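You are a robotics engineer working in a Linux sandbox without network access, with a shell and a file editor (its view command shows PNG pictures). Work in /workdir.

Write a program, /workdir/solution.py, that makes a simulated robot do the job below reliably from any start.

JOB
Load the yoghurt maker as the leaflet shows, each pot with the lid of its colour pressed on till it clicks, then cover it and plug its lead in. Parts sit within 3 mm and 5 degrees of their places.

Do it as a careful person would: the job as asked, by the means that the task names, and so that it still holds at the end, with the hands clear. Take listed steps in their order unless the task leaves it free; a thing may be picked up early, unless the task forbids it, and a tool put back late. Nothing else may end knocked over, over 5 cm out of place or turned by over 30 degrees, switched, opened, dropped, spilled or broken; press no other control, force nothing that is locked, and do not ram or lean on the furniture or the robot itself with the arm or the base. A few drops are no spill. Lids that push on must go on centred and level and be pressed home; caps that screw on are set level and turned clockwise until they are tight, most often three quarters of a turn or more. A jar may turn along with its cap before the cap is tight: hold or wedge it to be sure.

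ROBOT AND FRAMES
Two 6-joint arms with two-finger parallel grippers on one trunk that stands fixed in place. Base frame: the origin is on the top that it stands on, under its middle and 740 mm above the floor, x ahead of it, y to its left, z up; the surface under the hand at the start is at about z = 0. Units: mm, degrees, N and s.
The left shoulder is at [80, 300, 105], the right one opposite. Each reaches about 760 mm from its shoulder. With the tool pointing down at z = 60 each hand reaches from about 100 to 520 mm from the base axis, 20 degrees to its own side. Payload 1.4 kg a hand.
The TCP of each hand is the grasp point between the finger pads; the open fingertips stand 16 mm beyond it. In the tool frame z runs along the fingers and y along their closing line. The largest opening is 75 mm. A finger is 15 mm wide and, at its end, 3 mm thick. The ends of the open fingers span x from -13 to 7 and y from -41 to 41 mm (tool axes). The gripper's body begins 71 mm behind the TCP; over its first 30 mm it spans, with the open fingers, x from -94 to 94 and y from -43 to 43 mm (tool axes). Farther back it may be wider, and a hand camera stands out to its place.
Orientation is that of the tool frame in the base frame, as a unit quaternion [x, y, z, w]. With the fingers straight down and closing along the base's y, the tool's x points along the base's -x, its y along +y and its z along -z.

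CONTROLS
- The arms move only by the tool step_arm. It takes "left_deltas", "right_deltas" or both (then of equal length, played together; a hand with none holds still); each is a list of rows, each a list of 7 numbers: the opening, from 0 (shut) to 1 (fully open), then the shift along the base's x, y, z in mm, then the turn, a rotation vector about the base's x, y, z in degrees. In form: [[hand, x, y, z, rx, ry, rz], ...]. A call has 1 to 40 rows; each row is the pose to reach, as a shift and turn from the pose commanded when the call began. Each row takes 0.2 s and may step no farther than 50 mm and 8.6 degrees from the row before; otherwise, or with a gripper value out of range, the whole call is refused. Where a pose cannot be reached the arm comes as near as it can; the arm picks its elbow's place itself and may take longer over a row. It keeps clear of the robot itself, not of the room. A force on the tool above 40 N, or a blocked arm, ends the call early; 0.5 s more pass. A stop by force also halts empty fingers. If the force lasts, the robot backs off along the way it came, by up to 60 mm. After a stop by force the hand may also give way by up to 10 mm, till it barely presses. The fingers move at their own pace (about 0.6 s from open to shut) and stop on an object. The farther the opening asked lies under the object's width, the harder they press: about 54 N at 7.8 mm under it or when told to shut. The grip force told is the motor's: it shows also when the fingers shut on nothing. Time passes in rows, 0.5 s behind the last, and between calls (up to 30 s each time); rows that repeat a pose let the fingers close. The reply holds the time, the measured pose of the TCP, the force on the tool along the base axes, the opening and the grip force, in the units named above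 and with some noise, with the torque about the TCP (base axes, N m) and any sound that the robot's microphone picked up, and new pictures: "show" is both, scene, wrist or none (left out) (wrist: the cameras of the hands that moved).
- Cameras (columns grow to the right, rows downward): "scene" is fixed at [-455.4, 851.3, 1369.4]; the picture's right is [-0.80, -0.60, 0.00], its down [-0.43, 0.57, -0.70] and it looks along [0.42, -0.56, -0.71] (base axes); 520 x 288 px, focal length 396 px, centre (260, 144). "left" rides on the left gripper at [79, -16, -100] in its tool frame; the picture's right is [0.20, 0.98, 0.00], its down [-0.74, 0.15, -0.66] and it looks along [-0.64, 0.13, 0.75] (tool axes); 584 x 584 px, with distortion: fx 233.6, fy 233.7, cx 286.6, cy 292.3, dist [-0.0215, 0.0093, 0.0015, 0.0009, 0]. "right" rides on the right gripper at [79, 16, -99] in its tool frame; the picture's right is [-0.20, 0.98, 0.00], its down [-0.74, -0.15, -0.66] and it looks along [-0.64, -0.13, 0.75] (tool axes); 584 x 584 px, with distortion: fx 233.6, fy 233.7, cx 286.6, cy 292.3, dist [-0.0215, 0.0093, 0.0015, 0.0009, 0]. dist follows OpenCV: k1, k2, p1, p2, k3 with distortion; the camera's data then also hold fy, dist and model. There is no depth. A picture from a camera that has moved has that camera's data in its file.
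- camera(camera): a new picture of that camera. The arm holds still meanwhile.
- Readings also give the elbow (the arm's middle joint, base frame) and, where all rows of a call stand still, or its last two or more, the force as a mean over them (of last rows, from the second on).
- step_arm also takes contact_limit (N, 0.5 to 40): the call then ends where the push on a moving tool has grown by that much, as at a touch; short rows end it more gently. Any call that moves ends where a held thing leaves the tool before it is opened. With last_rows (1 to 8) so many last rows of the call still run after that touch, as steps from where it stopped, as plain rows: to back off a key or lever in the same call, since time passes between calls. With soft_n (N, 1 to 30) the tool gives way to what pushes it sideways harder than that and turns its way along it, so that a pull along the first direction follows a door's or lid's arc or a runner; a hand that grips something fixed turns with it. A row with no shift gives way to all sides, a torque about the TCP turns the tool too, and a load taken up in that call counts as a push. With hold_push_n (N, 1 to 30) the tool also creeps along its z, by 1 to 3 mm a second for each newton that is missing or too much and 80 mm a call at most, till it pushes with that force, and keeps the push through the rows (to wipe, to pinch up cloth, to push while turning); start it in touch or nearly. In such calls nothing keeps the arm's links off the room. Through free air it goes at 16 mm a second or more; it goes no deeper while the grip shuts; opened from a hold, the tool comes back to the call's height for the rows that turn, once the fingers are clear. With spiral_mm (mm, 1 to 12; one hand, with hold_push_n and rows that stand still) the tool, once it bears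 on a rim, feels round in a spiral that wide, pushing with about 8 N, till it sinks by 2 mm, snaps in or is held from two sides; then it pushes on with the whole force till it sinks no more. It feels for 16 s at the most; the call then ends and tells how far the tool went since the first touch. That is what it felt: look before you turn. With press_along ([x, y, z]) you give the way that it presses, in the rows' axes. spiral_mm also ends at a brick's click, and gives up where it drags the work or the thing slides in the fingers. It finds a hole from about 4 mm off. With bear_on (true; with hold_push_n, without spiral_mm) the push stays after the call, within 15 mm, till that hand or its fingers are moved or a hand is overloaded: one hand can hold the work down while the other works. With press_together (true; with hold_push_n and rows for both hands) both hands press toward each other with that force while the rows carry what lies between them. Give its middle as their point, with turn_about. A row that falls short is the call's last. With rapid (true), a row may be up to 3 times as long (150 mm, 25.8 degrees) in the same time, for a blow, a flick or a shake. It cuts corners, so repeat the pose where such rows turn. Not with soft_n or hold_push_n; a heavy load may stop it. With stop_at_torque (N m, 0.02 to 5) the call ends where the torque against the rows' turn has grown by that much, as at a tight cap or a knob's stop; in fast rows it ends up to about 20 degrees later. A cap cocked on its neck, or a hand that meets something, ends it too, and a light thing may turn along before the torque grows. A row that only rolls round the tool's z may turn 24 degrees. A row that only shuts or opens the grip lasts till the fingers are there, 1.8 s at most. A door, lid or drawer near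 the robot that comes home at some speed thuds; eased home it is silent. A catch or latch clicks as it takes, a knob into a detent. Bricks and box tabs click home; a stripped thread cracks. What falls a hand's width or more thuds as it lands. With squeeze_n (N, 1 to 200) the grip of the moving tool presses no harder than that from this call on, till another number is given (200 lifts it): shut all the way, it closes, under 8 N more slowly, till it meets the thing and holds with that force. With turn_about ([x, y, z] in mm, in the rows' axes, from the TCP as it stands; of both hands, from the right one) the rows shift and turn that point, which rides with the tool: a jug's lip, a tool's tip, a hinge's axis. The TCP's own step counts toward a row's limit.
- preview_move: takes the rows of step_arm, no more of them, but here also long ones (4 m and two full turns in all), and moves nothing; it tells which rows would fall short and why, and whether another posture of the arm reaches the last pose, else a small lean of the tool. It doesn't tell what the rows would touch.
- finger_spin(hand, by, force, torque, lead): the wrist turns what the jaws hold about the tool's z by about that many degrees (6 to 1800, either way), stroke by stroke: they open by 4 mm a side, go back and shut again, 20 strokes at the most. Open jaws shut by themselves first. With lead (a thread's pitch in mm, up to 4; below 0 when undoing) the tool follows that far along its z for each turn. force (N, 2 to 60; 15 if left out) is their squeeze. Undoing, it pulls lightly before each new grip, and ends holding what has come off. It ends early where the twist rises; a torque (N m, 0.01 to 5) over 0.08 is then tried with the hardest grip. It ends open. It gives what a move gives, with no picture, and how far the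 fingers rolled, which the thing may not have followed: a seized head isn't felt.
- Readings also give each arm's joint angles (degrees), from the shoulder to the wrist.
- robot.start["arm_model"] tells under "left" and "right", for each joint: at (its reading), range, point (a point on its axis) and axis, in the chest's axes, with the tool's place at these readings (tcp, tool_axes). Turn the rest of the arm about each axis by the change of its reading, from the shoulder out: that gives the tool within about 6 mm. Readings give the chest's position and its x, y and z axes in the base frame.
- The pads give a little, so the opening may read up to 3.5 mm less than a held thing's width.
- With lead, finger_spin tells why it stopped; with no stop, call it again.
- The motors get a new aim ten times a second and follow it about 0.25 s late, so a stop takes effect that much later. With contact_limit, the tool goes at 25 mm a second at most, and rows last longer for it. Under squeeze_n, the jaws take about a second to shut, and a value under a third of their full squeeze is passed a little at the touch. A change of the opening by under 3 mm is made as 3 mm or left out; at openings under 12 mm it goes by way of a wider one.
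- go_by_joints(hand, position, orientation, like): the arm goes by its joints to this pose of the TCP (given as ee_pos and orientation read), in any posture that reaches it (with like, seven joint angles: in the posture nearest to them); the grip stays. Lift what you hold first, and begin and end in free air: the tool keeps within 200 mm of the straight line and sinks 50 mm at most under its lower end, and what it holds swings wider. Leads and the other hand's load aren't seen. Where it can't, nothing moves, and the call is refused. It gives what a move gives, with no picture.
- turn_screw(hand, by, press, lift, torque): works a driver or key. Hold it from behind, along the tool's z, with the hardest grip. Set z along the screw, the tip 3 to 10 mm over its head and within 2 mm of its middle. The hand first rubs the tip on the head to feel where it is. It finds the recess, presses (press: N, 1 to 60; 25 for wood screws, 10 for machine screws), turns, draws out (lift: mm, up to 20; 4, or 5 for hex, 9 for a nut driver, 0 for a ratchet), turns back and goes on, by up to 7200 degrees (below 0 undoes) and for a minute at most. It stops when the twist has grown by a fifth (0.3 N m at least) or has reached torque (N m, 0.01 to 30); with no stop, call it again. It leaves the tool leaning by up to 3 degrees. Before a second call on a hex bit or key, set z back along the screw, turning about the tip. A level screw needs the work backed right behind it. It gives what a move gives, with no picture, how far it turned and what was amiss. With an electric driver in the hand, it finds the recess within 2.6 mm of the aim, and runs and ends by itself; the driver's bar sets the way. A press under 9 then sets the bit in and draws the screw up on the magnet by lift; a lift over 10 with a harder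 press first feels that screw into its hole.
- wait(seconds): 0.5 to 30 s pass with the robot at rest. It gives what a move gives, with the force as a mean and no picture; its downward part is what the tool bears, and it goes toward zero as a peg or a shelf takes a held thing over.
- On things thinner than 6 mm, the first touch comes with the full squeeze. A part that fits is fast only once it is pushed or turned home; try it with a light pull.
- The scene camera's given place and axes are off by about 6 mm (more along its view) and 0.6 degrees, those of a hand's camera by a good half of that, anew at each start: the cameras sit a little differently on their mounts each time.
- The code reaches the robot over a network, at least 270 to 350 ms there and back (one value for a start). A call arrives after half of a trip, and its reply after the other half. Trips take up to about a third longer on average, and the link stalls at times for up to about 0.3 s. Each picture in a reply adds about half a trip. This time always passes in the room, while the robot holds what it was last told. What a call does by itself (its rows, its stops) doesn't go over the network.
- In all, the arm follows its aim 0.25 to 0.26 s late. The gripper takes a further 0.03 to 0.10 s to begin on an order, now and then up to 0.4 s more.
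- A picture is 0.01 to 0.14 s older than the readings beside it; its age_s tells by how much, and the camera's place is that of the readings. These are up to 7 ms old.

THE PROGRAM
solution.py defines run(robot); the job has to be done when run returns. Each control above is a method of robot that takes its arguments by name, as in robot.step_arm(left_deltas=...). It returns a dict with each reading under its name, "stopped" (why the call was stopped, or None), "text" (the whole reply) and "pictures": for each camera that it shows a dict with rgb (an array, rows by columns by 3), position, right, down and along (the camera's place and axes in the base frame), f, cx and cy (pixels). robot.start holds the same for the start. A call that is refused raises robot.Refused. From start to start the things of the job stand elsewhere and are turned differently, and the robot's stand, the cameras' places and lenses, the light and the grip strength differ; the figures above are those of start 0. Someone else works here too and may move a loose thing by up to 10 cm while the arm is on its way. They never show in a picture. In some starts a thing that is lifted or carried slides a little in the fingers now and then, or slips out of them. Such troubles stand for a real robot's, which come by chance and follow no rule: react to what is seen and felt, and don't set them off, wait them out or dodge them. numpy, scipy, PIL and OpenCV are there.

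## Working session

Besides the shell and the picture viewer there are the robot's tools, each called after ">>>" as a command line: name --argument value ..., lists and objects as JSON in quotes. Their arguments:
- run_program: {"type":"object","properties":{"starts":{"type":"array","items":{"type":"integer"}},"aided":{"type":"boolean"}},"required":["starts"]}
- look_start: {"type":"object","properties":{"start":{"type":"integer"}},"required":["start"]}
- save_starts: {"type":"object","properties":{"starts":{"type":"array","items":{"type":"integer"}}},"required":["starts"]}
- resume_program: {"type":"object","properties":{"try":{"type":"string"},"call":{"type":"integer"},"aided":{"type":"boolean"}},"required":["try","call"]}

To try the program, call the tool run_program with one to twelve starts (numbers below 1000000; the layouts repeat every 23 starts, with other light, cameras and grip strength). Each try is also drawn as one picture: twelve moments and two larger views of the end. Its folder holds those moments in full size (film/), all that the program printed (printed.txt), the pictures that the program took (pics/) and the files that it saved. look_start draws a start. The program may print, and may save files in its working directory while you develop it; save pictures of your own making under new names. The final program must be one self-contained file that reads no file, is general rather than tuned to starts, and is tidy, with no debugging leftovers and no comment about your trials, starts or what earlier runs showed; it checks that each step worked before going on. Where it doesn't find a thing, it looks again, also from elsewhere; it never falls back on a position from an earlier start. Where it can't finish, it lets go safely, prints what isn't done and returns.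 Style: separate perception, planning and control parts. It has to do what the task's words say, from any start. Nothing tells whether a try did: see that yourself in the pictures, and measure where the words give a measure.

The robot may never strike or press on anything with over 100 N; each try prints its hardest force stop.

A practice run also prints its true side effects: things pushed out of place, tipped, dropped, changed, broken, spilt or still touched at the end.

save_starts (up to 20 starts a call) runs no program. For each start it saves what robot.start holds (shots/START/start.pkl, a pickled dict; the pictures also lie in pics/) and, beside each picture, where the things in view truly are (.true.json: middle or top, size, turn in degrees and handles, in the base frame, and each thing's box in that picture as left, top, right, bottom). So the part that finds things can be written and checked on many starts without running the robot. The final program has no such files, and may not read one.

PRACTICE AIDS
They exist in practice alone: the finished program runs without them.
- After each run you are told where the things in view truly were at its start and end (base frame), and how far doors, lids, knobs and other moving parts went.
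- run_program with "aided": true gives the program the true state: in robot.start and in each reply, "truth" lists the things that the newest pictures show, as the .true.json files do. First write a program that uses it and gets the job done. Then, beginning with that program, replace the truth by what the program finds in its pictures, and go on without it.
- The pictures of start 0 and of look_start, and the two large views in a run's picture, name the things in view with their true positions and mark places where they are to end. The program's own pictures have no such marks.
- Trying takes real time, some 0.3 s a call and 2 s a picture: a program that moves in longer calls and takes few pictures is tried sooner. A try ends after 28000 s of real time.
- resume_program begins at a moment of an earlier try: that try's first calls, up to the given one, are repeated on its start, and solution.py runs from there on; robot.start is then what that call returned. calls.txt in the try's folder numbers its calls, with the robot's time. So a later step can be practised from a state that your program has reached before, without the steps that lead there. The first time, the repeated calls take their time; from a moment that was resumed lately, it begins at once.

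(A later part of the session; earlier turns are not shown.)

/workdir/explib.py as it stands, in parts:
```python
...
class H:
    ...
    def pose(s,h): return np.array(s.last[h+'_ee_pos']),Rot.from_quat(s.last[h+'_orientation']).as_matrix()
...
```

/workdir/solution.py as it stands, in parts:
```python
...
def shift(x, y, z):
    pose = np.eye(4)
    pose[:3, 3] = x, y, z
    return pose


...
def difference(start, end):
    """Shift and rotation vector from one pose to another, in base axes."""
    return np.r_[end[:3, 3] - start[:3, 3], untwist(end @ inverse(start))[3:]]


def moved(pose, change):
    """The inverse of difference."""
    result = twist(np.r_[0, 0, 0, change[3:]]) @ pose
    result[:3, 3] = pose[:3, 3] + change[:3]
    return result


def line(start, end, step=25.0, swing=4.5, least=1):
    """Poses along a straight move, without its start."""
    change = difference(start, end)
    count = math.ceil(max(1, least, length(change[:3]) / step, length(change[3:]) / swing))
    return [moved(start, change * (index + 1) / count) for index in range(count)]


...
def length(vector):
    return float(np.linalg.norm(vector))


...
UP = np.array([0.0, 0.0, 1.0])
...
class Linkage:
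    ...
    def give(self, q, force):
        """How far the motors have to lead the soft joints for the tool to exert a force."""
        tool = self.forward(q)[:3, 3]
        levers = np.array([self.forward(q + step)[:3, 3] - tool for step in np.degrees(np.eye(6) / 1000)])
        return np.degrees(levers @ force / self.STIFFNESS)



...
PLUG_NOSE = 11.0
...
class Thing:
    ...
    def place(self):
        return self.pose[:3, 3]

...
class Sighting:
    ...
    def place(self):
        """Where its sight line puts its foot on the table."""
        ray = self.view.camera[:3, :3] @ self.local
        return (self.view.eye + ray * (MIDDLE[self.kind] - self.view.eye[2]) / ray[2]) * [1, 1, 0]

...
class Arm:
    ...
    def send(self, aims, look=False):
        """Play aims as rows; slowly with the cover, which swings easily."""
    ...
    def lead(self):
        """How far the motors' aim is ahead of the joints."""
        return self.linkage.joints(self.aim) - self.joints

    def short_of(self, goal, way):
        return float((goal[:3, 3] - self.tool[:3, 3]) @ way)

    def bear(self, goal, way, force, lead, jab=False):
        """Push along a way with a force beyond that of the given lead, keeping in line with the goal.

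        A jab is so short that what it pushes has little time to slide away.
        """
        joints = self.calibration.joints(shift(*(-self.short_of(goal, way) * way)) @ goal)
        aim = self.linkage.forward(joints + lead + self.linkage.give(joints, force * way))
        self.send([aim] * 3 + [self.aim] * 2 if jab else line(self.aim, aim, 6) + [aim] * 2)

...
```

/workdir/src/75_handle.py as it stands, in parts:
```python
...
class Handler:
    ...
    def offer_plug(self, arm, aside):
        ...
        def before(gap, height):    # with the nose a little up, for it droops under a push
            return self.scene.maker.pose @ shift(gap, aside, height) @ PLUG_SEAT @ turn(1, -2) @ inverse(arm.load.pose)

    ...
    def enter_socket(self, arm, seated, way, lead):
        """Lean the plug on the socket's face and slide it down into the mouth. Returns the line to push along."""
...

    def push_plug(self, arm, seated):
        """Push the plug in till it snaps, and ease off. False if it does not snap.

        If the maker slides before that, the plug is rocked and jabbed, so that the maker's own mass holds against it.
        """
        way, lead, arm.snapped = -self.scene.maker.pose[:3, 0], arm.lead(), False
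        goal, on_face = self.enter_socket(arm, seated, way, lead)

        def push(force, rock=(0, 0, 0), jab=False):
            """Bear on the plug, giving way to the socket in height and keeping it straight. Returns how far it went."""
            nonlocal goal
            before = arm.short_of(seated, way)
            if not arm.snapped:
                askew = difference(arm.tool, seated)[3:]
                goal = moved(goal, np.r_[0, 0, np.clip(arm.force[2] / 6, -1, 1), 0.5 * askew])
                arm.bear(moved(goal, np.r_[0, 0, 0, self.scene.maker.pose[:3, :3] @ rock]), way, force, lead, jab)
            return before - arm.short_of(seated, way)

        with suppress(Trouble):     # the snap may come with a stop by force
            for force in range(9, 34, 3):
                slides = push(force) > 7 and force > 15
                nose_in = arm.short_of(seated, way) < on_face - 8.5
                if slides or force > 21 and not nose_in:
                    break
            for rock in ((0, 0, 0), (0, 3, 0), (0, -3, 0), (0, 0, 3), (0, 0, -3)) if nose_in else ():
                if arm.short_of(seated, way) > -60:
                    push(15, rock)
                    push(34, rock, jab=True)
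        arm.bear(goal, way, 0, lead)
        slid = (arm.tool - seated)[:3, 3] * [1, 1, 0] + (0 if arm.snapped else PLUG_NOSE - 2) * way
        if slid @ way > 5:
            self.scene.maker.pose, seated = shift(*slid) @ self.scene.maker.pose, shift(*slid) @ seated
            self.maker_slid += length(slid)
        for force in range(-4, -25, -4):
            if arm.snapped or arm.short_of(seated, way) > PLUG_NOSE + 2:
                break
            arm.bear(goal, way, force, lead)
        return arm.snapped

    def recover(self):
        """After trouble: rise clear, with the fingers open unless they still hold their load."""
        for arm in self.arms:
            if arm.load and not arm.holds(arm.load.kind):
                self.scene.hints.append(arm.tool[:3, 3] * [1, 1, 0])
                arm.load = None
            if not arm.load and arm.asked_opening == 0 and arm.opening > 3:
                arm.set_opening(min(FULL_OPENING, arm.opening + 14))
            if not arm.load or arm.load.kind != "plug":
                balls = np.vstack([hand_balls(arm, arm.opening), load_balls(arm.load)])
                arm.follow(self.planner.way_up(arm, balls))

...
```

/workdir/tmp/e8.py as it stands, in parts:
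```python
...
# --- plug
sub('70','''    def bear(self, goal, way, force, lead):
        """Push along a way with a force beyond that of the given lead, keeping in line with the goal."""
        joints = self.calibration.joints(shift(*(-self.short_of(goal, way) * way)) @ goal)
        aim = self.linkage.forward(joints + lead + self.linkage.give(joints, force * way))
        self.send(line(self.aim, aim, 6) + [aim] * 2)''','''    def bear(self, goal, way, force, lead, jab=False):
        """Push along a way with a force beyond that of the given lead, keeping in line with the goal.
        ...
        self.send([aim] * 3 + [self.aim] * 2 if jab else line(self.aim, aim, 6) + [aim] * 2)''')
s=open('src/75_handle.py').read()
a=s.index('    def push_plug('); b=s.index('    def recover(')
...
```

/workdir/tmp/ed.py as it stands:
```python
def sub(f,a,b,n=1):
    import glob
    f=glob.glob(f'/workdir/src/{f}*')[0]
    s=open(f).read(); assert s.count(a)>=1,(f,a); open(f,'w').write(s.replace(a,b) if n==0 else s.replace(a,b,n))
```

```bash
cd /workdir && ./trc 046_start8 733 800 | cut -c1-150
```

```text
733 1600s   bear 6 [-0.9  7.4 -2.1  0.6  0.1 -0. ] [-0.7  5.2 -2.6] False
734 1601s   bear 6 [-1.2  6.2 -1.1  0.5  0.2 -0.1] [-0.8  8.7  3.5] False
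735 1603s   bear 9 [-0.8  5.4 -2.   0.7  0.4 -0.2] [-4.1  8.8  2.1] False
735 1603s    truth ([ 398.6, -299.7,    0. ]), 99.0) ([ 372., -144.,   15.]), 91) [-0.8  5.4 -2.4  0.4  0.3 -0.1]
736 1604s   bear 12 [-0.5  1.9 -2.1  0.4  0.6 -0.6] [-5.   8.6 -2.4] False
736 1604s    truth ([ 398.6, -299.7,    0. ]), 99.0) ([ 372., -147.,   14.]), 91) [-0.5  1.9 -2.2 -0.1  0.4 -0.4]
737 1606s   bear 15 [-0.5 -0.7 -1.7  0.6  0.2 -0.7] [-3.  18.7 11. ] False
737 1606s    truth ([ 398.6, -299.7,    0. ]), 99.0) ([ 372., -148.,   15.]), 91) [-0.5 -0.7 -2.8  0.1 -0.2 -0.4]
738 1608s   bear 18 [-0.7 -2.6 -3.4  0.9  0.5 -1.1] [-6.9 23.1 17. ] False
738 1608s    truth ([ 398.6, -299.7,    0. ]), 99.0) ([ 372., -148.,   15.]), 90) [-0.7 -2.6 -3.9  0.4  0.2 -0.6]
739 1609s ! heard: snap
739 1609s   bear 21 [-1.4 -7.7 -5.5  0.6  1.1 -1.3] [-7.5 23.2 17.2] True
739 1609s    truth ([ 398.6, -299.7,    0. ]), 99.0) ([ 373., -153.,   15.]), 91) [-1.4 -7.7 -5.3 -0.1  0.7 -0.4]
740 1612s   bear 0 [ 0.1 -1.2 -2.4  1.8  0.5 -0.2] [-2.7  0.1 -5.3] True
```

```bash
cd /workdir && cat > tmp/e9.py <<'EOF'
from ed import sub
sub('70','''    def bear(self, goal, way, force, lead, jab=False):
        """Push along a way with a force beyond that of the given lead, keeping in line with the goal.

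        A jab is so short that what it pushes has little time to slide away.
        """
''','''    def bear(self, goal, way, force, lead):
        """Push along a way with a force beyond that of the given lead, keeping in line with the goal."""
''')
sub('70','self.send([aim] * 3 + [self.aim] * 2 if jab else line(self.aim, aim, 6) + [aim] * 2)','self.send(line(self.aim, aim, 6) + [aim] * 2)')
s=open('src/75_handle.py').read()
a=s.index('    def push_plug('); b=s.index('    def recover(')
new='''    def push_plug(self, arm, seated):
        """Push the plug in till it snaps, rocking it if need be, and ease off. False if it does not snap.

        Under a firm push the plug also bears down on the socket, which holds the maker in its place.
        """
        way, lead, arm.snapped = -self.scene.maker.pose[:3, 0], arm.lead(), False
        goal, on_face = self.enter_socket(arm, seated, way, lead)

        def push(force, rock=(0, 0, 0)):
            """Bear on the plug, giving way to the socket in height and keeping it straight. Returns how far it went."""
            nonlocal goal
            before, down = arm.short_of(seated, way), np.interp(force, (15, 24), (0, 8))
            if not arm.snapped:
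                rise = np.clip((arm.force[2] - 4 - down) / 6, -1, 1)
                goal = moved(goal, np.r_[0, 0, rise, 0.5 * difference(arm.tool, seated)[3:]])
                arm.bear(moved(goal, np.r_[0, 0, 0, self.scene.maker.pose[:3, :3] @ rock]), way, force,
                         lead + arm.linkage.give(arm.joints, -down * UP))
            return before - arm.short_of(seated, way)

        with suppress(Trouble):     # the snap may come with a stop by force
            for force in range(9, 34, 3):
                slides = push(force) > 7 and force > 15
                nose_in = arm.short_of(seated, way) < on_face - 8.5
                if slides or length(arm.force) > 34 or force > 21 and not nose_in:
                    break
            for rock in ((0, 3.5, 0), (0, -3.5, 0), (0, 0, 3.5), (0, 0, -3.5)) if nose_in else ():
                if arm.short_of(seated, way) > -60:
                    push(15, rock)
                    push(min(force - 3 * slides, 30), rock)
        arm.bear(goal, way, 0, lead)
        self.note_slide((arm.tool - seated)[:3, 3] * [1, 1, 0] + (0 if arm.snapped else PLUG_NOSE / 2) * way, way)
        if not arm.snapped:
            self.pull_out(arm, goal, -way, lead)
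        return arm.snapped

    def note_slide(self, slide, way):
        """Follow the maker if the plug has pushed it along."""
        if slide @ way > 5:
            self.scene.maker.pose = shift(*slide) @ self.scene.maker.pose
            self.maker_slid += length(slide)

    def pull_out(self, arm, goal, way, lead):
        """Draw a plug that has not snapped in straight back till it is clear of the socket."""
        start = arm.tool
        for force in range(4, 25, 4):
            arm.bear(goal, way, force, lead)
            if arm.short_of(start, way) < -PLUG_NOSE - 5:
                break
        arm.bear(goal, way, 0, lead)

'''
open('src/75_handle.py','w').write(s[:a]+new+s[b:])
EOF
PYTHONPATH=tmp python3 tmp/e9.py; ./mk 042_start8 17 18 && sed -i 's/turn(1, -2) @ inverse/turn(1, 3) @ inverse/' solution.py
```

```text
704 1549s STEP 17 plug_in () cpu425
```

>>> resume_program --try "042_start8" --call 704 --aided true

```text
start 8: the program ran to its end; ended at 1632 s after 44 calls; force stops 0; side effects: none; picture: runs/047_start8/film.png
truly, at the start (base frame, mm): yoghurt maker middle [411.0, -295.0, 26.0], turned -176.0 degrees; plain yoghurt pot middle [533.0, -651.0, 32.0], turned -86.0 degrees; damson yoghurt pot middle [353.0, -511.0, 32.0], turned -98.0 degrees; quince yoghurt pot middle [403.0, -626.0, 32.0], turned -72.0 degrees; damson yoghurt pot middle [131.0, -606.0, 32.0], turned 72.0 degrees; quince yoghurt pot middle [243.0, -659.0, 32.0], turned 65.0 degrees; damson yoghurt pot middle [487.0, -574.0, 32.0], turned -94.0 degrees; quince yoghurt pot middle [452.0, -482.0, 32.0], turned -27.0 degrees; clear cover middle [511.0, 25.0, 42.0], turned -94.0 degrees; white pot lid middle [475.0, 211.0, 8.0], turned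 138.0 degrees; purple pot lid middle [340.0, 46.0, 8.0], turned -78.0 degrees; yellow pot lid middle [131.0, -399.0, 8.0], turned 96.0 degrees; purple pot lid middle [182.0, 90.0, 8.0], turned -15.0 degrees; yellow pot lid middle [344.0, 189.0, 8.0], turned 80.0 degrees; cactus middle [645.0, 290.0, 81.0], turned -56.0 degrees; black lead middle [619.0, -43.0, 14.0]
truly, at the end (base frame, mm): yoghurt maker middle [393.0, -291.0, 26.0], turned -81.0 degrees; damson yoghurt pot middle [409.0, -370.0, 56.0], turned -104.0 degrees; damson yoghurt pot middle [329.0, -273.0, 56.0], turned 155.0 degrees; quince yoghurt pot middle [341.0, -344.0, 56.0], turned 135.0 degrees; quince yoghurt pot middle [464.0, -323.0, 56.0], turned 10.0 degrees; clear cover middle [398.0, -299.0, 86.0], turned -130.0 degrees; white pot lid middle [397.0, -299.0, 84.0], turned 19.0 degrees; purple pot lid middle [452.0, -252.0, 84.0], turned -106.0 degrees; yellow pot lid middle [384.0, -228.0, 84.0], turned -105.0 degrees; purple pot lid middle [409.0, -370.0, 84.0], turned -171.0 degrees; yellow pot lid middle [464.0, -323.0, 84.0], turned 110.0 degrees; purple pot lid middle [329.0, -273.0, 84.0], turned -83.0 degrees; yellow pot lid middle [341.0, -344.0, 84.0], turned 25.0 degrees
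The maker is loaded, covered and plugged in.
calls 748 time 1631.9 cpu 2
```

```bash
cd /workdir && ./trc 047_start8 733 800 | cut -c1-150; ./mk 042_start8 17 18 && sed -i 's/turn(1, -2) @ inverse/turn(1, -2) @ turn(2, 9) @ inverse/; s/> 8:$/> 8:/' solution.py
```

```text
733 1600s   bear 6 [-1.4  5.8 -2.1 -0.4  0.4 -0.5] [-0.1  8.4  4. ] False
734 1601s   bear 6 [-1.4  5.3 -0.9 -0.1  0.2 -0.4] [-1.3  8.4  7.8] False
735 1603s   bear 9 [-1.   2.8 -1.5 -0.3  0.2 -0.4] [-3.6  7.8  2.1] False
736 1604s   bear 12 [-0.8  1.3 -1.   0.   0.3 -0.7] [-2.9 13.1  6.4] False
737 1606s   bear 15 [-0.7  0.3 -1.2  0.7  0.1 -0.9] [-1.  18.5  9.4] False
738 1608s   bear 18 [-0.4 -1.4 -2.5  0.7  0.5 -1. ] [-5.9 18.6 12. ] False
739 1609s   bear 21 [-1.3 -3.9 -4.   0.8  0.8 -1. ] [-5.2 24.4 13.8] False
740 1611s   bear 24 [-1.4 -5.8 -5.   1.2  1.3 -1.2] [-4.6 29.3 18.2] False
741 1613s ! heard: snap
741 1613s   bear 15 [-0.2 -3.9 -4.5  1.9  1.3  0. ] [-4.4 13.   2.4] True
742 1616s   bear 0 [ 0.1 -0.1 -3.5  0.6  0.2 -0.3] [ 3.5  3.4 -2.1] True
746 1621s  admit True 0.60/30 [-1.1 -0.3 -0.2] ([ 373., -152.,   16.]), 88)
704 1549s STEP 17 plug_in () cpu425
```

>>> resume_program --try "042_start8" --call 704 --aided true

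```text
start 8: the program ran to its end; ended at 2258 s after 399 calls; force stops 0; side effects: none; picture: runs/048_start8/film.png
truly, at the start (base frame, mm): yoghurt maker middle [411.0, -295.0, 26.0], turned -176.0 degrees; plain yoghurt pot middle [533.0, -651.0, 32.0], turned -86.0 degrees; damson yoghurt pot middle [353.0, -511.0, 32.0], turned -98.0 degrees; quince yoghurt pot middle [403.0, -626.0, 32.0], turned -72.0 degrees; damson yoghurt pot middle [131.0, -606.0, 32.0], turned 72.0 degrees; quince yoghurt pot middle [243.0, -659.0, 32.0], turned 65.0 degrees; damson yoghurt pot middle [487.0, -574.0, 32.0], turned -94.0 degrees; quince yoghurt pot middle [452.0, -482.0, 32.0], turned -27.0 degrees; clear cover middle [511.0, 25.0, 42.0], turned -94.0 degrees; white pot lid middle [475.0, 211.0, 8.0], turned 138.0 degrees; purple pot lid middle [340.0, 46.0, 8.0], turned -78.0 degrees; yellow pot lid middle [131.0, -399.0, 8.0], turned 96.0 degrees; purple pot lid middle [182.0, 90.0, 8.0], turned -15.0 degrees; yellow pot lid middle [344.0, 189.0, 8.0], turned 80.0 degrees; cactus middle [645.0, 290.0, 81.0], turned -56.0 degrees; black lead middle [619.0, -43.0, 14.0]
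truly, at the end (base frame, mm): yoghurt maker middle [391.0, -268.0, 26.0], turned -81.0 degrees; plain yoghurt pot middle [395.0, -274.0, 56.0], turned -50.0 degrees; damson yoghurt pot middle [407.0, -346.0, 56.0], turned -104.0 degrees; quince yoghurt pot middle [339.0, -320.0, 56.0], turned 134.0 degrees; quince yoghurt pot middle [462.0, -300.0, 56.0], turned 9.0 degrees; clear cover middle [395.0, -276.0, 86.0], turned -130.0 degrees; white pot lid middle [395.0, -274.0, 84.0], turned 18.0 degrees; purple pot lid middle [451.0, -229.0, 84.0], turned -110.0 degrees; yellow pot lid middle [383.0, -204.0, 84.0], turned -106.0 degrees; purple pot lid middle [407.0, -346.0, 84.0], turned -171.0 degrees; yellow pot lid middle [462.0, -300.0, 84.0], turned 109.0 degrees; purple pot lid middle [327.0, -250.0, 84.0], turned -84.0 degrees; yellow pot lid middle [339.0, -320.0, 84.0], turned 25.0 degrees
881 plug_in () the plug does not click in
1003 plug_in () the socket is not to be seen
1031 plug_in () the socket is not to be seen
1060 plug_in () the socket is not to be seen
1089 plug_in () the socket is not to be seen
Could not plug the lead in: the socket is not to be seen.
Not done: plug the lead in.
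calls 1103 time 2258.1 cpu 16
```

```bash
cd /workdir && ./trc 048_start8 728 900 | cut -c1-130 | head -90
```

```text
728 1593s  sink -0.39 off [-0.5 -0.6] F [-0.2 -0.6  0.1]
729 1594s   bear 1 [-1.7 11.4 -0.2 -0.5  0.  -0.4] [0.4 0.  0.2] False
730 1596s   bear 3 [-2.   9.7 -1.5 -0.7  0.2 -0.4] [-1.7  2.3  0.7] False
731 1598s   bear 6 [-1.8  8.7 -1.4 -0.3  0.2 -0.6] [0.  8.6 1.9] False
732 1599s   bear 6 [-1.4  8.3 -1.1 -0.  -0.1 -0.7] [-0.3  8.8  1.5] False
733 1600s   bear 6 [-1.   7.4 -1.5  0.  -0.  -0.7] [-1.8  6.2 -0.8] False
734 1602s   bear 6 [-1.4  6.9 -1.1  0.  -0.  -0.3] [-0.8  9.5  2.1] False
735 1603s   bear 6 [-1.5  6.8 -0.2  0.1  0.1 -0.3] [-1.5  9.   4.1] False
736 1605s   bear 6 [-1.3  6.6  1.1  0.1  0.1 -0.3] [-1.6  8.8  5.4] False
737 1606s   bear 9 [-1.   5.7  0.4  0.2 -0.1 -0.5] [-3.  13.9  8.7] False
738 1608s   bear 12 [-1.1  5.  -0.3  0.3 -0.2 -0.8] [-5.7 14.6  5.8] False
739 1610s   bear 15 [-1.   3.6 -0.5  0.7 -0.  -1.1] [-4.6 19.6 10.5] False
740 1611s   bear 18 [-0.6  2.7 -1.1  1.2  0.3 -1.2] [-5.5 22.1 11.7] False
741 1613s   bear 21 [-1.   1.5 -2.   1.3  0.6 -1.5] [-8.7 25.3 14.4] False
742 1614s   bear 24 [-2.  -0.4 -3.5  1.3  1.  -1.8] [-8.2 28.7 16.5] False
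743 1616s   bear 15 [-1.3  4.  -3.2  3.   1.2 -0.7] [-3.  17.2  5.7] False
744 1618s   bear 24 [-2.8  1.2 -4.9  1.1  1.6 -0.5] [-5.9 24.7 16.2] False
745 1620s   bear 15 [-0.9  2.7 -1.   0.7  0.6 -0.5] [-4.5 19.1  8.3] False
746 1623s   bear 24 [-2.4 -0.1 -3.4  1.7  1.6 -0.8] [-6.4 24.  18. ] False
747 1625s   bear 15 [-2.3  3.6 -3.2  2.5  1.2 -0.9] [-6.3 14.4  4.2] False
748 1627s   bear 24 [-3.8  0.1 -4.8  1.1  1.9  0.5] [-6.5 23.7 16.3] False
749 1629s   bear 15 [ 1.3  4.3 -2.8  1.9  0.8  1.1] [-4.6 17.8  2.5] False
750 1631s   bear 24 [-0.3  1.7 -5.3  1.3  0.8 -1.4] [-5.3 25.7 13.4] False
751 1634s   bear 0 [-0.8  8.7 -2.3  1.8  0.2 -0.2] [0.3 2.6 1.7] False
752 1636s   bear 4 [-0.8 18.4 -1.3  2.3 -0.2  0.8] [-1.1 -0.6 -1. ] False
753 1638s   bear 8 [-0.7 40.9 -3.1  5.2 -0.2  2. ] [-1.8 -2.4 -0.8] False
754 1640s   bear 0 [-4.5 41.9 -0.3  0.5 -0.5  1. ] [-1.6 -1.8 -1. ] False
756 1643s  load [ 0.8 -0.5  9.5] pitch 0.1 lean 2.34 [ 369.7 -123.7   38.6] 0.93/14 0.93/14 w 19.0 ([ 371., -119.,   38.]), 93)
756 1643s  socket True [ 373.5 -173.1    0.6] 0.79/31 0.82/32
759 1647s  load [ 0.9 -0.5  9.5] pitch 0.09 lean 2.59 [ 369.4 -136.7   31.8] 0.93/14 0.93/14 w 19.0 ([ 371., -133.,   31.]), 93)
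759 1647s  socket True [ 373.7 -172.5    0.7] 0.97/36 1.00/37
763 1652s  sink -0.82 off [-1.1 -0.6] F [1.1 0.9 0. ]
764 1653s   bear 1 [-3.3 11.6 -0.1 -0.6  0.1 -0.1] [2.3 1.4 0.4] False
765 1655s   bear 3 [-2.6 10.   0.3 -0.5  0.3 -0.2] [0.6 3.1 0.1] False
766 1656s   bear 6 [-2.5  8.2 -0.4 -0.3  0.2 -0.4] [0.2 6.3 0.6] False
767 1658s   bear 6 [-1.9  8.4 -0.3  0.1  0.3 -0.5] [-0.7  8.5  1.4] False
768 1659s   bear 6 [-1.9  8.3  0.6  0.3  0.2 -0.4] [-0.8  7.1  1.6] False
769 1660s   bear 6 [-1.9  8.3  1.3  0.2  0.2 -0.3] [-0.9  7.1  1. ] False
770 1662s   bear 6 [-1.7  7.4  1.5  0.1  0.2 -0.4] [-1.9  5.4  2.1] False
771 1663s   bear 6 [-2.1  7.2  1.6  0.1  0.2 -0.2] [-1.8  7.1  1.9] False
772 1665s   bear 6 [-2.1  7.   2.2  0.3  0.2 -0.2] [-1.3  6.9  4.8] False
773 1666s   bear 9 [-1.9  6.   2.   0.3 -0.1 -0.4] [-2.7 10.2  7.4] False
774 1668s   bear 12 [-1.5  5.1  1.5  0.5  0.3 -0.6] [-4.8 13.8  5.8] False
775 1670s   bear 15 [-1.1  3.9  1.1  0.6  0.5 -0.7] [-7.  16.3  5.5] False
776 1671s   bear 18 [-1.1  2.8  0.9  0.8  0.7 -1.1] [-7.  22.  14.1] False
777 1673s   bear 21 [-2.4  0.9 -0.9  1.   0.9 -1.4] [-6.8 25.2 14.7] False
778 1674s   bear 24 [-2.7 -0.1 -2.1  1.1  1.2 -1.7] [-9.2 27.6 17.5] False
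779 1678s   bear 0 [-1.6  8.4  0.6  2.2  0.3  0.1] [-2.   2.3  2.8] False
780 1680s   bear 4 [-0.  20.9  0.7  3.  -0.1  1.2] [-1.2 -2.  -1. ] False
781 1682s   bear 8 [-1.5 46.2  0.2  5.8 -0.   2.1] [-2.8 -1.6 -0.5] False
782 1684s   bear 0 [-5.7 48.6  1.6  1.  -0.   1.3] [-1.8 -1.9  0.3] False
784 1687s  load [ 0.8 -0.5  9.4] pitch 0.09 lean 2.52 [ 364.9 -123.5   39. ] 0.93/14 0.93/14 w 19.0 ([ 366., -119.,   38.]), 93)
784 1687s  socket True [ 373.2 -173.3    0.7] 0.78/31 0.80/32
790 1694s  load [ 0.9 -0.5  9.5] pitch 0.08 lean 2.51 [ 363.8 -138.    32. ] 0.93/14 0.93/14 w 19.0 ([ 365., -135.,   32.]), 93)
790 1694s  socket True [ 373.8 -172.2    0.8] 0.97/35 1.00/36
794 1699s  sink 0.45 off [-0.1 -0.1] F [-0.1  0.2  0.7]
795 1701s   bear 1 [-2.5 12.1 -0.5 -0.5  0.   0.1] [ 0.1  0.  -0.7] False
796 1702s   bear 3 [-1.5  9.2 -1.1 -0.4  0.2 -0.4] [-0.5  3.2 -0.6] False
797 1704s   bear 6 [-1.8  7.9 -1.8 -0.1  0.2 -0.5] [0.7 6.9 1.1] False
798 1706s   bear 6 [-1.6  7.3 -2.4  0.1  0.1 -0.5] [-0.6  5.4 -1.9] False
799 1707s   bear 6 [-1.2  6.5 -2.3  0.1  0.1 -0.6] [ 0.2  4.9 -1.5] False
800 1708s   bear 6 [-1.6  5.1 -1.3  0.1  0.3 -0.5] [0.5 6.4 1.9] False
801 1710s   bear 9 [-1.5  3.5 -1.1 -0.   0.6 -0.5] [-1.6 10.7  3.5] False
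802 1712s   bear 12 [-1.9  1.9 -1.   0.3  0.6 -0.4] [-1.7 15.1  7.5] False
803 1713s   bear 15 [-1.6 -0.4 -1.7  0.4  0.6 -0.5] [-1.8 18.2  7.3] False
804 1715s   bear 18 [-1.3 -1.8 -2.1  0.9  0.9 -0.8] [-7.6 22.  10.6] False
805 1717s   bear 21 [-2.2 -3.3 -3.3  1.1  1.2 -1.1] [-5.2 25.  12. ] False
806 1718s   bear 24 [-2.7 -4.7 -4.1  1.2  1.6 -1.4] [-5.5 29.2 16.7] False
807 1720s   bear 15 [-2.  -0.  -3.8  2.8  1.3 -1. ] [-1.  14.7  5.6] False
808 1722s   bear 24 [-3.2 -3.2 -5.4  1.   1.9 -1.5] [-5.2 23.  17.1] False
809 1724s   bear 15 [-0.6 -1.5 -1.5  1.3  0.4 -2.7] [-0.2 21.2  7. ] False
810 1726s   bear 24 [-3.  -4.6 -4.1  1.8  1.6 -2.1] [-3.1 24.2 17.4] False
811 1729s   bear 15 [-2.  -0.2 -3.7  3.6  0.8 -4.4] [-0.5 14.2  1.4] False
812 1731s   bear 24 [-3.4 -3.4 -6.   1.7  1.4 -3.9] [-6.2 23.1 15.3] False
813 1733s   bear 15 [-0.3 -1.  -4.3  1.6  1.2  0.6] [-5.2 13.2 -1. ] False
814 1735s   bear 24 [-1.9 -4.9 -5.6  0.7  1.3 -0.7] [-6.5 26.5 15.3] False
815 1738s   bear 0 [-1.3  3.1 -3.4  2.3  0.3 -2.7] [1.3 4.9 1. ] False
816 1740s   bear 4 [-2.1  7.7 -3.3  1.4  0.4 -1.9] [ 2.5 -3.6 -5.4] False
817 1742s   bear 8 [-2.9 10.  -3.9  0.6  0.4 -1.7] [  1.7 -15.3 -10.9] False
818 1744s   bear 12 [-5.9 12.5 -4.1  0.4  0.7 -1. ] [  1.6 -17.4 -10.8] False
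819 1746s   bear 16 [-0.7 62.3 -4.1 11.2  0.5  2.6] [-2.5 -1.2 -0.1] False
820 1748s   bear 0 [-9.3 63.1 -1.5  0.9  0.1  1. ] [-2.4 -3.1  0. ] False
822 1750s  drift 0.6
822 1750s  load [ 1.4 -0.5  9.3] pitch 0.06 lean 2.46 [ 372.2 -122.    39.4] 0.80/12 0.80/12 w 19.0 ([ 374., -118.,   39.]), 94)
822 1750s  socket True [ 368.5 -166.5    0.9] 0.08/3 0.87/34
825 1754s  load [ 1.6 -0.5  9.4] pitch 0.04 lean 2.55 [ 367.9 -129.2   33.2] 0.80/12 0.80/12 w 19.0 ([ 369., -126.,   33.]), 94)
825 1754s  socket True [ 369.2 -166.5    1. ] 1.00/37 0.97/36
830 1761s  sink 0.3 off [0.3 1. ] F [0.5 0.8 0. ]
831 1762s   bear 1 [-3.  13.5 -0.6 -0.   0.3  0. ] [0.7 0.  0.4] False
832 1764s   bear 3 [-2.3 10.5 -0.3 -0.6  0.2 -0.1] [-1.1  1.4  0.9] False
```

```bash
cd /workdir && PYTHONPATH=tmp python3 - <<'EOF'
from ed import sub
sub('75','np.interp(force, (15, 24), (0, 8))','np.interp(force, (15, 24), (0, 5))')
sub('75','length(arm.force) > 34','length(arm.force) > 35.5')
EOF
./mk 042_start13 16 18
```

```text
666 1196s STEP 16 put_cover_on () cpu135
```

>>> resume_program --try "042_start13" --call 666 --aided true

```text
start 13: the program ran to its end; ended at 1459 s after 97 calls; force stops 0; side effects: ym cover is still touched; picture: runs/049_start13/film.png
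truly, at the start (base frame, mm): yoghurt maker middle [396.0, 180.0, 26.0], turned -135.0 degrees; plain yoghurt pot middle [109.0, -18.0, 32.0], turned 49.0 degrees; damson yoghurt pot middle [209.0, 76.0, 32.0], turned 75.0 degrees; quince yoghurt pot middle [287.0, -27.0, 32.0], turned -60.0 degrees; damson yoghurt pot middle [523.0, 57.0, 32.0], turned 28.0 degrees; quince yoghurt pot middle [95.0, 122.0, 32.0], turned 38.0 degrees; damson yoghurt pot middle [161.0, -87.0, 32.0], turned 83.0 degrees; quince yoghurt pot middle [351.0, -112.0, 32.0], turned -12.0 degrees; clear cover middle [784.0, 320.0, 42.0], turned -128.0 degrees; white pot lid middle [647.0, 422.0, 8.0], turned -139.0 degrees; purple pot lid middle [646.0, 613.0, 8.0], turned -18.0 degrees; yellow pot lid middle [466.0, 490.0, 8.0], turned -171.0 degrees; purple pot lid middle [279.0, 393.0, 8.0], turned -70.0 degrees; yellow pot lid middle [257.0, -162.0, 8.0], turned -117.0 degrees; purple pot lid middle [520.0, 403.0, 8.0], turned -116.0 degrees; yellow pot lid middle [706.0, 527.0, 8.0], turned 108.0 degrees
truly, at the end (base frame, mm): yoghurt maker middle [395.0, 172.0, 26.0], turned -114.0 degrees; damson yoghurt pot middle [365.0, 98.0, 56.0], turned 53.0 degrees; quince yoghurt pot middle [423.0, 230.0, 56.0], turned -32.0 degrees; damson yoghurt pot middle [465.0, 173.0, 56.0], turned 39.0 degrees; damson yoghurt pot middle [351.0, 222.0, 56.0], turned 143.0 degrees; clear cover middle [136.0, 432.0, 146.0], turned -54.0 degrees; white pot lid middle [395.0, 164.0, 84.0], turned -171.0 degrees; purple pot lid middle [465.0, 173.0, 84.0], turned -121.0 degrees; yellow pot lid middle [423.0, 230.0, 84.0], turned 140.0 degrees; purple pot lid middle [351.0, 222.0, 84.0], turned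 -122.0 degrees; yellow pot lid middle [323.0, 156.0, 84.0], turned -78.0 degrees; purple pot lid middle [365.0, 98.0, 84.0], turned -145.0 degrees; yellow pot lid middle [438.0, 107.0, 84.0], turned 125.0 degrees; lead plug middle [464.0, 356.0, 8.0], turned 45.0 degrees; succulent middle [194.0, -435.0, 53.0], turned 3.0 degrees
721 put_cover_on () max() iterable argument is empty
725 put_back () max() iterable argument is empty
728 put_cover_on () max() iterable argument is empty
733 put_back () max() iterable argument is empty
736 put_cover_on () max() iterable argument is empty
741 put_back () max() iterable argument is empty
744 put_cover_on () max() iterable argument is empty
749 put_back () max() iterable argument is empty
752 put_cover_on () max() iterable argument is empty
758 put_back () max() iterable argument is empty
Could not put the cover on: max() iterable argument is empty.
Not done: put the cover on; plug the lead in.
760 put_back () max() iterable argument is empty
calls 763 time 1459.3 cpu 7
```

```bash
cd /workdir && ./trc 049_start13 666 900 | grep -v drift | cut -c1-150 | head -70; cat > tmp/nd.py <<'EOF'
TILTS=tuple(t for t in TILTS if t<=64)
EOF
EXTRA=tmp/nd.py ./mk 042_start13 16 17
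```

```text
666 0s STEP 16 put_cover_on () cpu1
666 0s plan 1 drag left cover [813.6 314.1   0. ] t58/90 [767.3 313.3   0. ] 32.4
671 1212s  confirm cover True [810.2 320.2   7.8] 0.66/35 ([784., 320.,   0.]), 0)
671 1212s plan 1 drag left cover [810.2 320.2   7.8] t58/90 [764.  319.    7.8] 32.3
675 1217s  confirm cover True [809.6 322.3  10.2] 0.77/36 ([784., 320.,   0.]), 0)
694 1241s  sink -2.3 off [0.7 0.1] F [3.  0.2 5.6]
695 1243s   bear 7.0 [ 1.4  0.4 -4.9 -0.2 -0.8  0.4] [-3.1 -0.1  7.4] False
696 1244s   bear 7.0 [ 2.3  0.  -5.6 -0.3 -1.1  0.3] [-4.3 -0.6  9.3] False
697 1246s   bear 7.0 [ 6.9  0.9 -5.2  0.  -2.9  0.4] [6.2 0.4 5.6] False
698 1247s   bear 7.0 [ 6.9  1.3 -5.2  0.2 -2.6  0.7] [6.4 0.2 5.8] False
699 1249s   bear 7.0 [ 7.6  1.5 -5.4  0.3 -2.6  0.7] [6.1 0.9 6.4] False
700 1251s   bear 7.0 [ 6.8  2.2 -5.7  0.4 -2.5  0.9] [5.8 0.7 6.5] False
701 1252s   bear 7.0 [ 6.8  1.7 -5.7  0.4 -2.5  0.9] [5.3 0.2 6.2] False
702 1255s   bear 0 [ 5.   1.8 -1.3  0.1 -1.9  0.8] [0.9 0.1 0.2] False
703 1256s lookout [775.4 319.8  10.2]
705 1266s  confirm cover True [776.4 316.4   6.1] 0.88/51 ([761., 319.,   0.]), 0)
705 1266s plan 1 stage left cover [776.4 316.4   6.1] t68/0 [345. 420.   0.] 8.6
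708 1277s  confirm cover True [778.8 318.3  12.6] 0.98/43 ([761., 319.,   0.]), 0)
708 1277s plan 1 stage left cover [778.8 318.3  12.6] t68/0 [345. 420.   0.] 8.7
711 1282s  confirm cover True [779.5 320.2  10.8] 0.91/40 ([761., 319.,   0.]), 0)
717 1290s  sink 0.26 off [0.  0.2] F [-4.6 -0.5 -0.2]
721 1296s TROUBLE put_cover_on max() iterable argument is empty
725 1307s TROUBLE put_back max() iterable argument is empty
728 1321s TROUBLE put_cover_on max() iterable argument is empty
733 1336s TROUBLE put_back max() iterable argument is empty
736 1351s TROUBLE put_cover_on max() iterable argument is empty
741 1366s TROUBLE put_back max() iterable argument is empty
744 1381s TROUBLE put_cover_on max() iterable argument is empty
749 1397s TROUBLE put_back max() iterable argument is empty
752 1411s TROUBLE put_cover_on max() iterable argument is empty
758 1428s TROUBLE put_back max() iterable argument is empty
760 1436s TROUBLE put_back max() iterable argument is empty
763 1459s ! left hand : row 24 (row 24: joint 4 at its end (1 is at the shoulder); short by 4.0 mm and 2.0 degrees)
666 1196s STEP 16 put_cover_on () cpu135
```

>>> resume_program --try "042_start13" --call 666 --aided true

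```text
start 13: the program ran to its end; ended at 1933 s after 249 calls; force stops 0; side effects: none; picture: runs/050_start13/film.png
truly, at the start (base frame, mm): yoghurt maker middle [396.0, 180.0, 26.0], turned -135.0 degrees; plain yoghurt pot middle [109.0, -18.0, 32.0], turned 49.0 degrees; damson yoghurt pot middle [209.0, 76.0, 32.0], turned 75.0 degrees; quince yoghurt pot middle [287.0, -27.0, 32.0], turned -60.0 degrees; damson yoghurt pot middle [523.0, 57.0, 32.0], turned 28.0 degrees; quince yoghurt pot middle [95.0, 122.0, 32.0], turned 38.0 degrees; damson yoghurt pot middle [161.0, -87.0, 32.0], turned 83.0 degrees; quince yoghurt pot middle [351.0, -112.0, 32.0], turned -12.0 degrees; clear cover middle [784.0, 320.0, 42.0], turned -128.0 degrees; white pot lid middle [647.0, 422.0, 8.0], turned -139.0 degrees; purple pot lid middle [646.0, 613.0, 8.0], turned -18.0 degrees; yellow pot lid middle [466.0, 490.0, 8.0], turned -171.0 degrees; purple pot lid middle [279.0, 393.0, 8.0], turned -70.0 degrees; yellow pot lid middle [257.0, -162.0, 8.0], turned -117.0 degrees; purple pot lid middle [520.0, 403.0, 8.0], turned -116.0 degrees; yellow pot lid middle [706.0, 527.0, 8.0], turned 108.0 degrees
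truly, at the end (base frame, mm): yoghurt maker middle [395.0, 172.0, 26.0], turned -114.0 degrees; plain yoghurt pot middle [395.0, 164.0, 56.0], turned 106.0 degrees; damson yoghurt pot middle [365.0, 98.0, 56.0], turned 53.0 degrees; quince yoghurt pot middle [423.0, 230.0, 56.0], turned -32.0 degrees; damson yoghurt pot middle [465.0, 173.0, 56.0], turned 39.0 degrees; damson yoghurt pot middle [351.0, 222.0, 56.0], turned 143.0 degrees; quince yoghurt pot middle [438.0, 107.0, 56.0], turned 16.0 degrees; clear cover middle [738.0, 318.0, 42.0], turned -126.0 degrees; white pot lid middle [395.0, 164.0, 84.0], turned -171.0 degrees; purple pot lid middle [465.0, 173.0, 84.0], turned -121.0 degrees; yellow pot lid middle [423.0, 230.0, 84.0], turned 140.0 degrees; purple pot lid middle [351.0, 222.0, 84.0], turned -122.0 degrees; yellow pot lid middle [323.0, 156.0, 84.0], turned -78.0 degrees; purple pot lid middle [365.0, 98.0, 84.0], turned -145.0 degrees; yellow pot lid middle [438.0, 107.0, 84.0], turned 125.0 degrees; lead plug middle [464.0, 356.0, 8.0], turned 45.0 degrees
788 put_cover_on () no cover is to be found within reach
822 put_cover_on () no cover is to be found within reach
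852 put_cover_on () no cover is to be found within reach
882 put_cover_on () no cover is to be found within reach
912 put_cover_on () no cover is to be found within reach
Could not put the cover on: no cover is to be found within reach.
Not done: put the cover on.
calls 915 time 1932.8 cpu 87
```

```bash
cd /workdir && ./trc 050_start13 666 900 | grep -v drift | cut -c1-150 | head -70
```

```text
666 0s STEP 16 put_cover_on () cpu1
666 0s plan 1 drag left cover [813.6 314.1   0. ] t58/90 [767.3 313.3   0. ] 32.4
670 1210s  confirm cover True [809.4 319.7   8. ] 0.65/34 ([784., 320.,   0.]), 0)
670 1210s plan 1 drag left cover [809.4 319.7   8. ] t58/90 [763.2 318.5   8. ] 32.3
674 1216s  confirm cover True [807.4 321.7  10.7] 0.75/33 ([784., 320.,   0.]), 0)
693 1239s  sink -3.6 off [0.8 0.3] F [ 0.5 -0.3  5.9]
694 1241s   bear 7.0 [ 1.2 -0.8 -6.  -0.2 -0.9  0.1] [-5.6 -0.3  8.6] False
695 1243s   bear 7.0 [ 1.8 -0.3 -6.3 -0.1 -1.3  0.1] [-3.7  0.   9.7] False
696 1244s   bear 7.0 [ 6.8  0.4 -6.   0.2 -2.9  0.1] [5.5 0.7 6.6] False
697 1246s   bear 7.0 [ 6.4  1.5 -6.1  0.3 -2.7  0.5] [ 5.7 -0.3  5.5] False
698 1248s   bear 7.0 [ 6.7  1.1 -6.2  0.4 -2.6  0.4] [ 6.4 -0.8  6.3] False
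699 1249s   bear 7.0 [ 7.1  1.1 -6.3  0.4 -2.4  0.6] [5.9 0.7 5.8] False
700 1251s   bear 7.0 [ 6.6  1.6 -6.3  0.5 -2.6  0.7] [5.9 1.2 6.1] False
701 1254s   bear 0 [ 4.9  1.3 -2.   0.1 -1.9  0.5] [4.4 0.  0.5] False
702 1255s lookout [774.3 319.3  10.7]
704 1265s  confirm cover True [775.9 317.    5.8] 0.91/53 ([760., 319.,   0.]), 0)
704 1265s plan 1 drag left cover [775.9 317.    5.8] t52/90 [729.6 315.9   5.8] 31.7
707 1277s  confirm cover True [777.2 315.5   7.5] 0.68/36 ([760., 319.,   0.]), 0)
707 1277s plan 1 drag left cover [777.2 315.5   7.5] t52/90 [731.  314.5   7.5] 31.7
710 1281s  confirm cover True [777.7 315.3   8.3] 0.80/41 ([760., 319.,   0.]), 0)
729 1305s  sink -1.37 off [ 0.3 -0.4] F [0.9 1.  5.8]
730 1307s   bear 7.0 [ 0.3  2.1 -3.4  0.  -0.   0.4] [-5.1  0.   7.3] False
731 1308s   bear 7.0 [ 0.4  1.3 -3.9 -0.1 -0.2  0.1] [-3.1  0.1  9.8] False
732 1310s   bear 7.0 [ 5.4  1.9 -3.9  0.  -1.9  0.3] [5.2 0.3 6.1] False
733 1311s   bear 7.0 [ 5.2  2.4 -4.   0.3 -1.8  0.3] [5.1 0.3 6.1] False
734 1313s   bear 7.0 [ 5.5  1.7 -4.2  0.2 -1.6  0.4] [ 6.4 -0.1  5.9] False
735 1315s   bear 7.0 [ 5.   1.9 -4.   0.4 -1.4  0.4] [ 4.6 -0.2  5.7] False
736 1316s   bear 7.0 [ 5.   2.3 -4.2  0.3 -1.5  0.3] [ 5.4 -0.5  6. ] False
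737 1319s   bear 0 [ 1.6  1.4 -0.5  0.1 -0.7  0.3] [4.  0.4 0.3] False
738 1320s lookout [742.7 314.7   8.3]
740 1326s  confirm cover True [758.  315.6   5.1] 0.72/42 ([738., 318.,   0.]), 0)
740 1326s plan 1 stage left cover [758.  315.6   5.1] t64/0 [345. 420.   0.] 8.0
742 1336s plan 1 drag left cover [786.1 323.7   0. ] t52/90 [739.9 322.2   0. ] 31.7
746 1345s  confirm cover False [786.1 323.7   0. ] 0.34/17 ([738., 318.,   0.]), 0)
746 1345s plan 0
746 1345s lookout [786.1 323.7   0. ]
749 1357s  confirm cover True [753.3 318.1   5.9] 0.91/53 ([738., 318.,   0.]), 0)
749 1357s plan 1 stage left cover [753.3 318.1   5.9] t60/0 [345. 420.   0.] 7.56
751 1366s plan 1 drag left cover [792.9 323.3   0. ] t52/90 [746.6 321.8   0. ] 31.9
755 1375s  confirm cover False [792.9 323.3   0. ] 0.33/17 ([738., 318.,   0.]), 0)
755 1375s plan 0
755 1375s lookout [792.9 323.3   0. ]
758 1386s  confirm cover True [753.8 316.1   5.7] 0.86/50 ([738., 318.,   0.]), 0)
758 1386s plan 1 stage left cover [753.8 316.1   5.7] t60/0 [345. 420.   0.] 7.56
760 1395s  confirm cover True [755.5 317.2  11.3] 0.91/40 ([738., 318.,   0.]), 0)
760 1395s plan 1
760 1395s plan 1
760 1395s lookout [755.5 317.2  11.3]
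762 1403s  confirm cover True [753.6 317.1   5.5] 0.88/51 ([738., 318.,   0.]), 0)
762 1403s  confirm cover False [792.3 323.5   0. ] 0.34/13 ([738., 318.,   0.]), 0)
762 1403s plan 1
762 1403s lookout [792.3 323.5   0. ]
764 1407s  confirm cover True [753.5 319.2   5.7] 0.83/48 ([738., 318.,   0.]), 0)
764 1407s  confirm cover False [792.3 323.5   0. ] 0.37/13 ([738., 318.,   0.]), 0)
764 1407s plan 1
764 1407s lookout [492.1 134.6   2.3]
766 1414s plan 1
766 1414s lookout [320. 300.   0.]
768 1421s plan 1
768 1421s lookout [540. 300.   0.]
770 1427s plan 1
770 1427s lookout [243.8 483.8   0. ]
772 1435s plan 1
772 1435s lookout [399.4 639.4   0. ]
774 1441s plan 1
774 1441s lookout [243.8 116.2   0. ]
776 1450s plan 1
776 1450s lookout [399.4 -39.4   0. ]
778 1456s plan 1
778 1456s lookout [ 320. -300.    0.]
```

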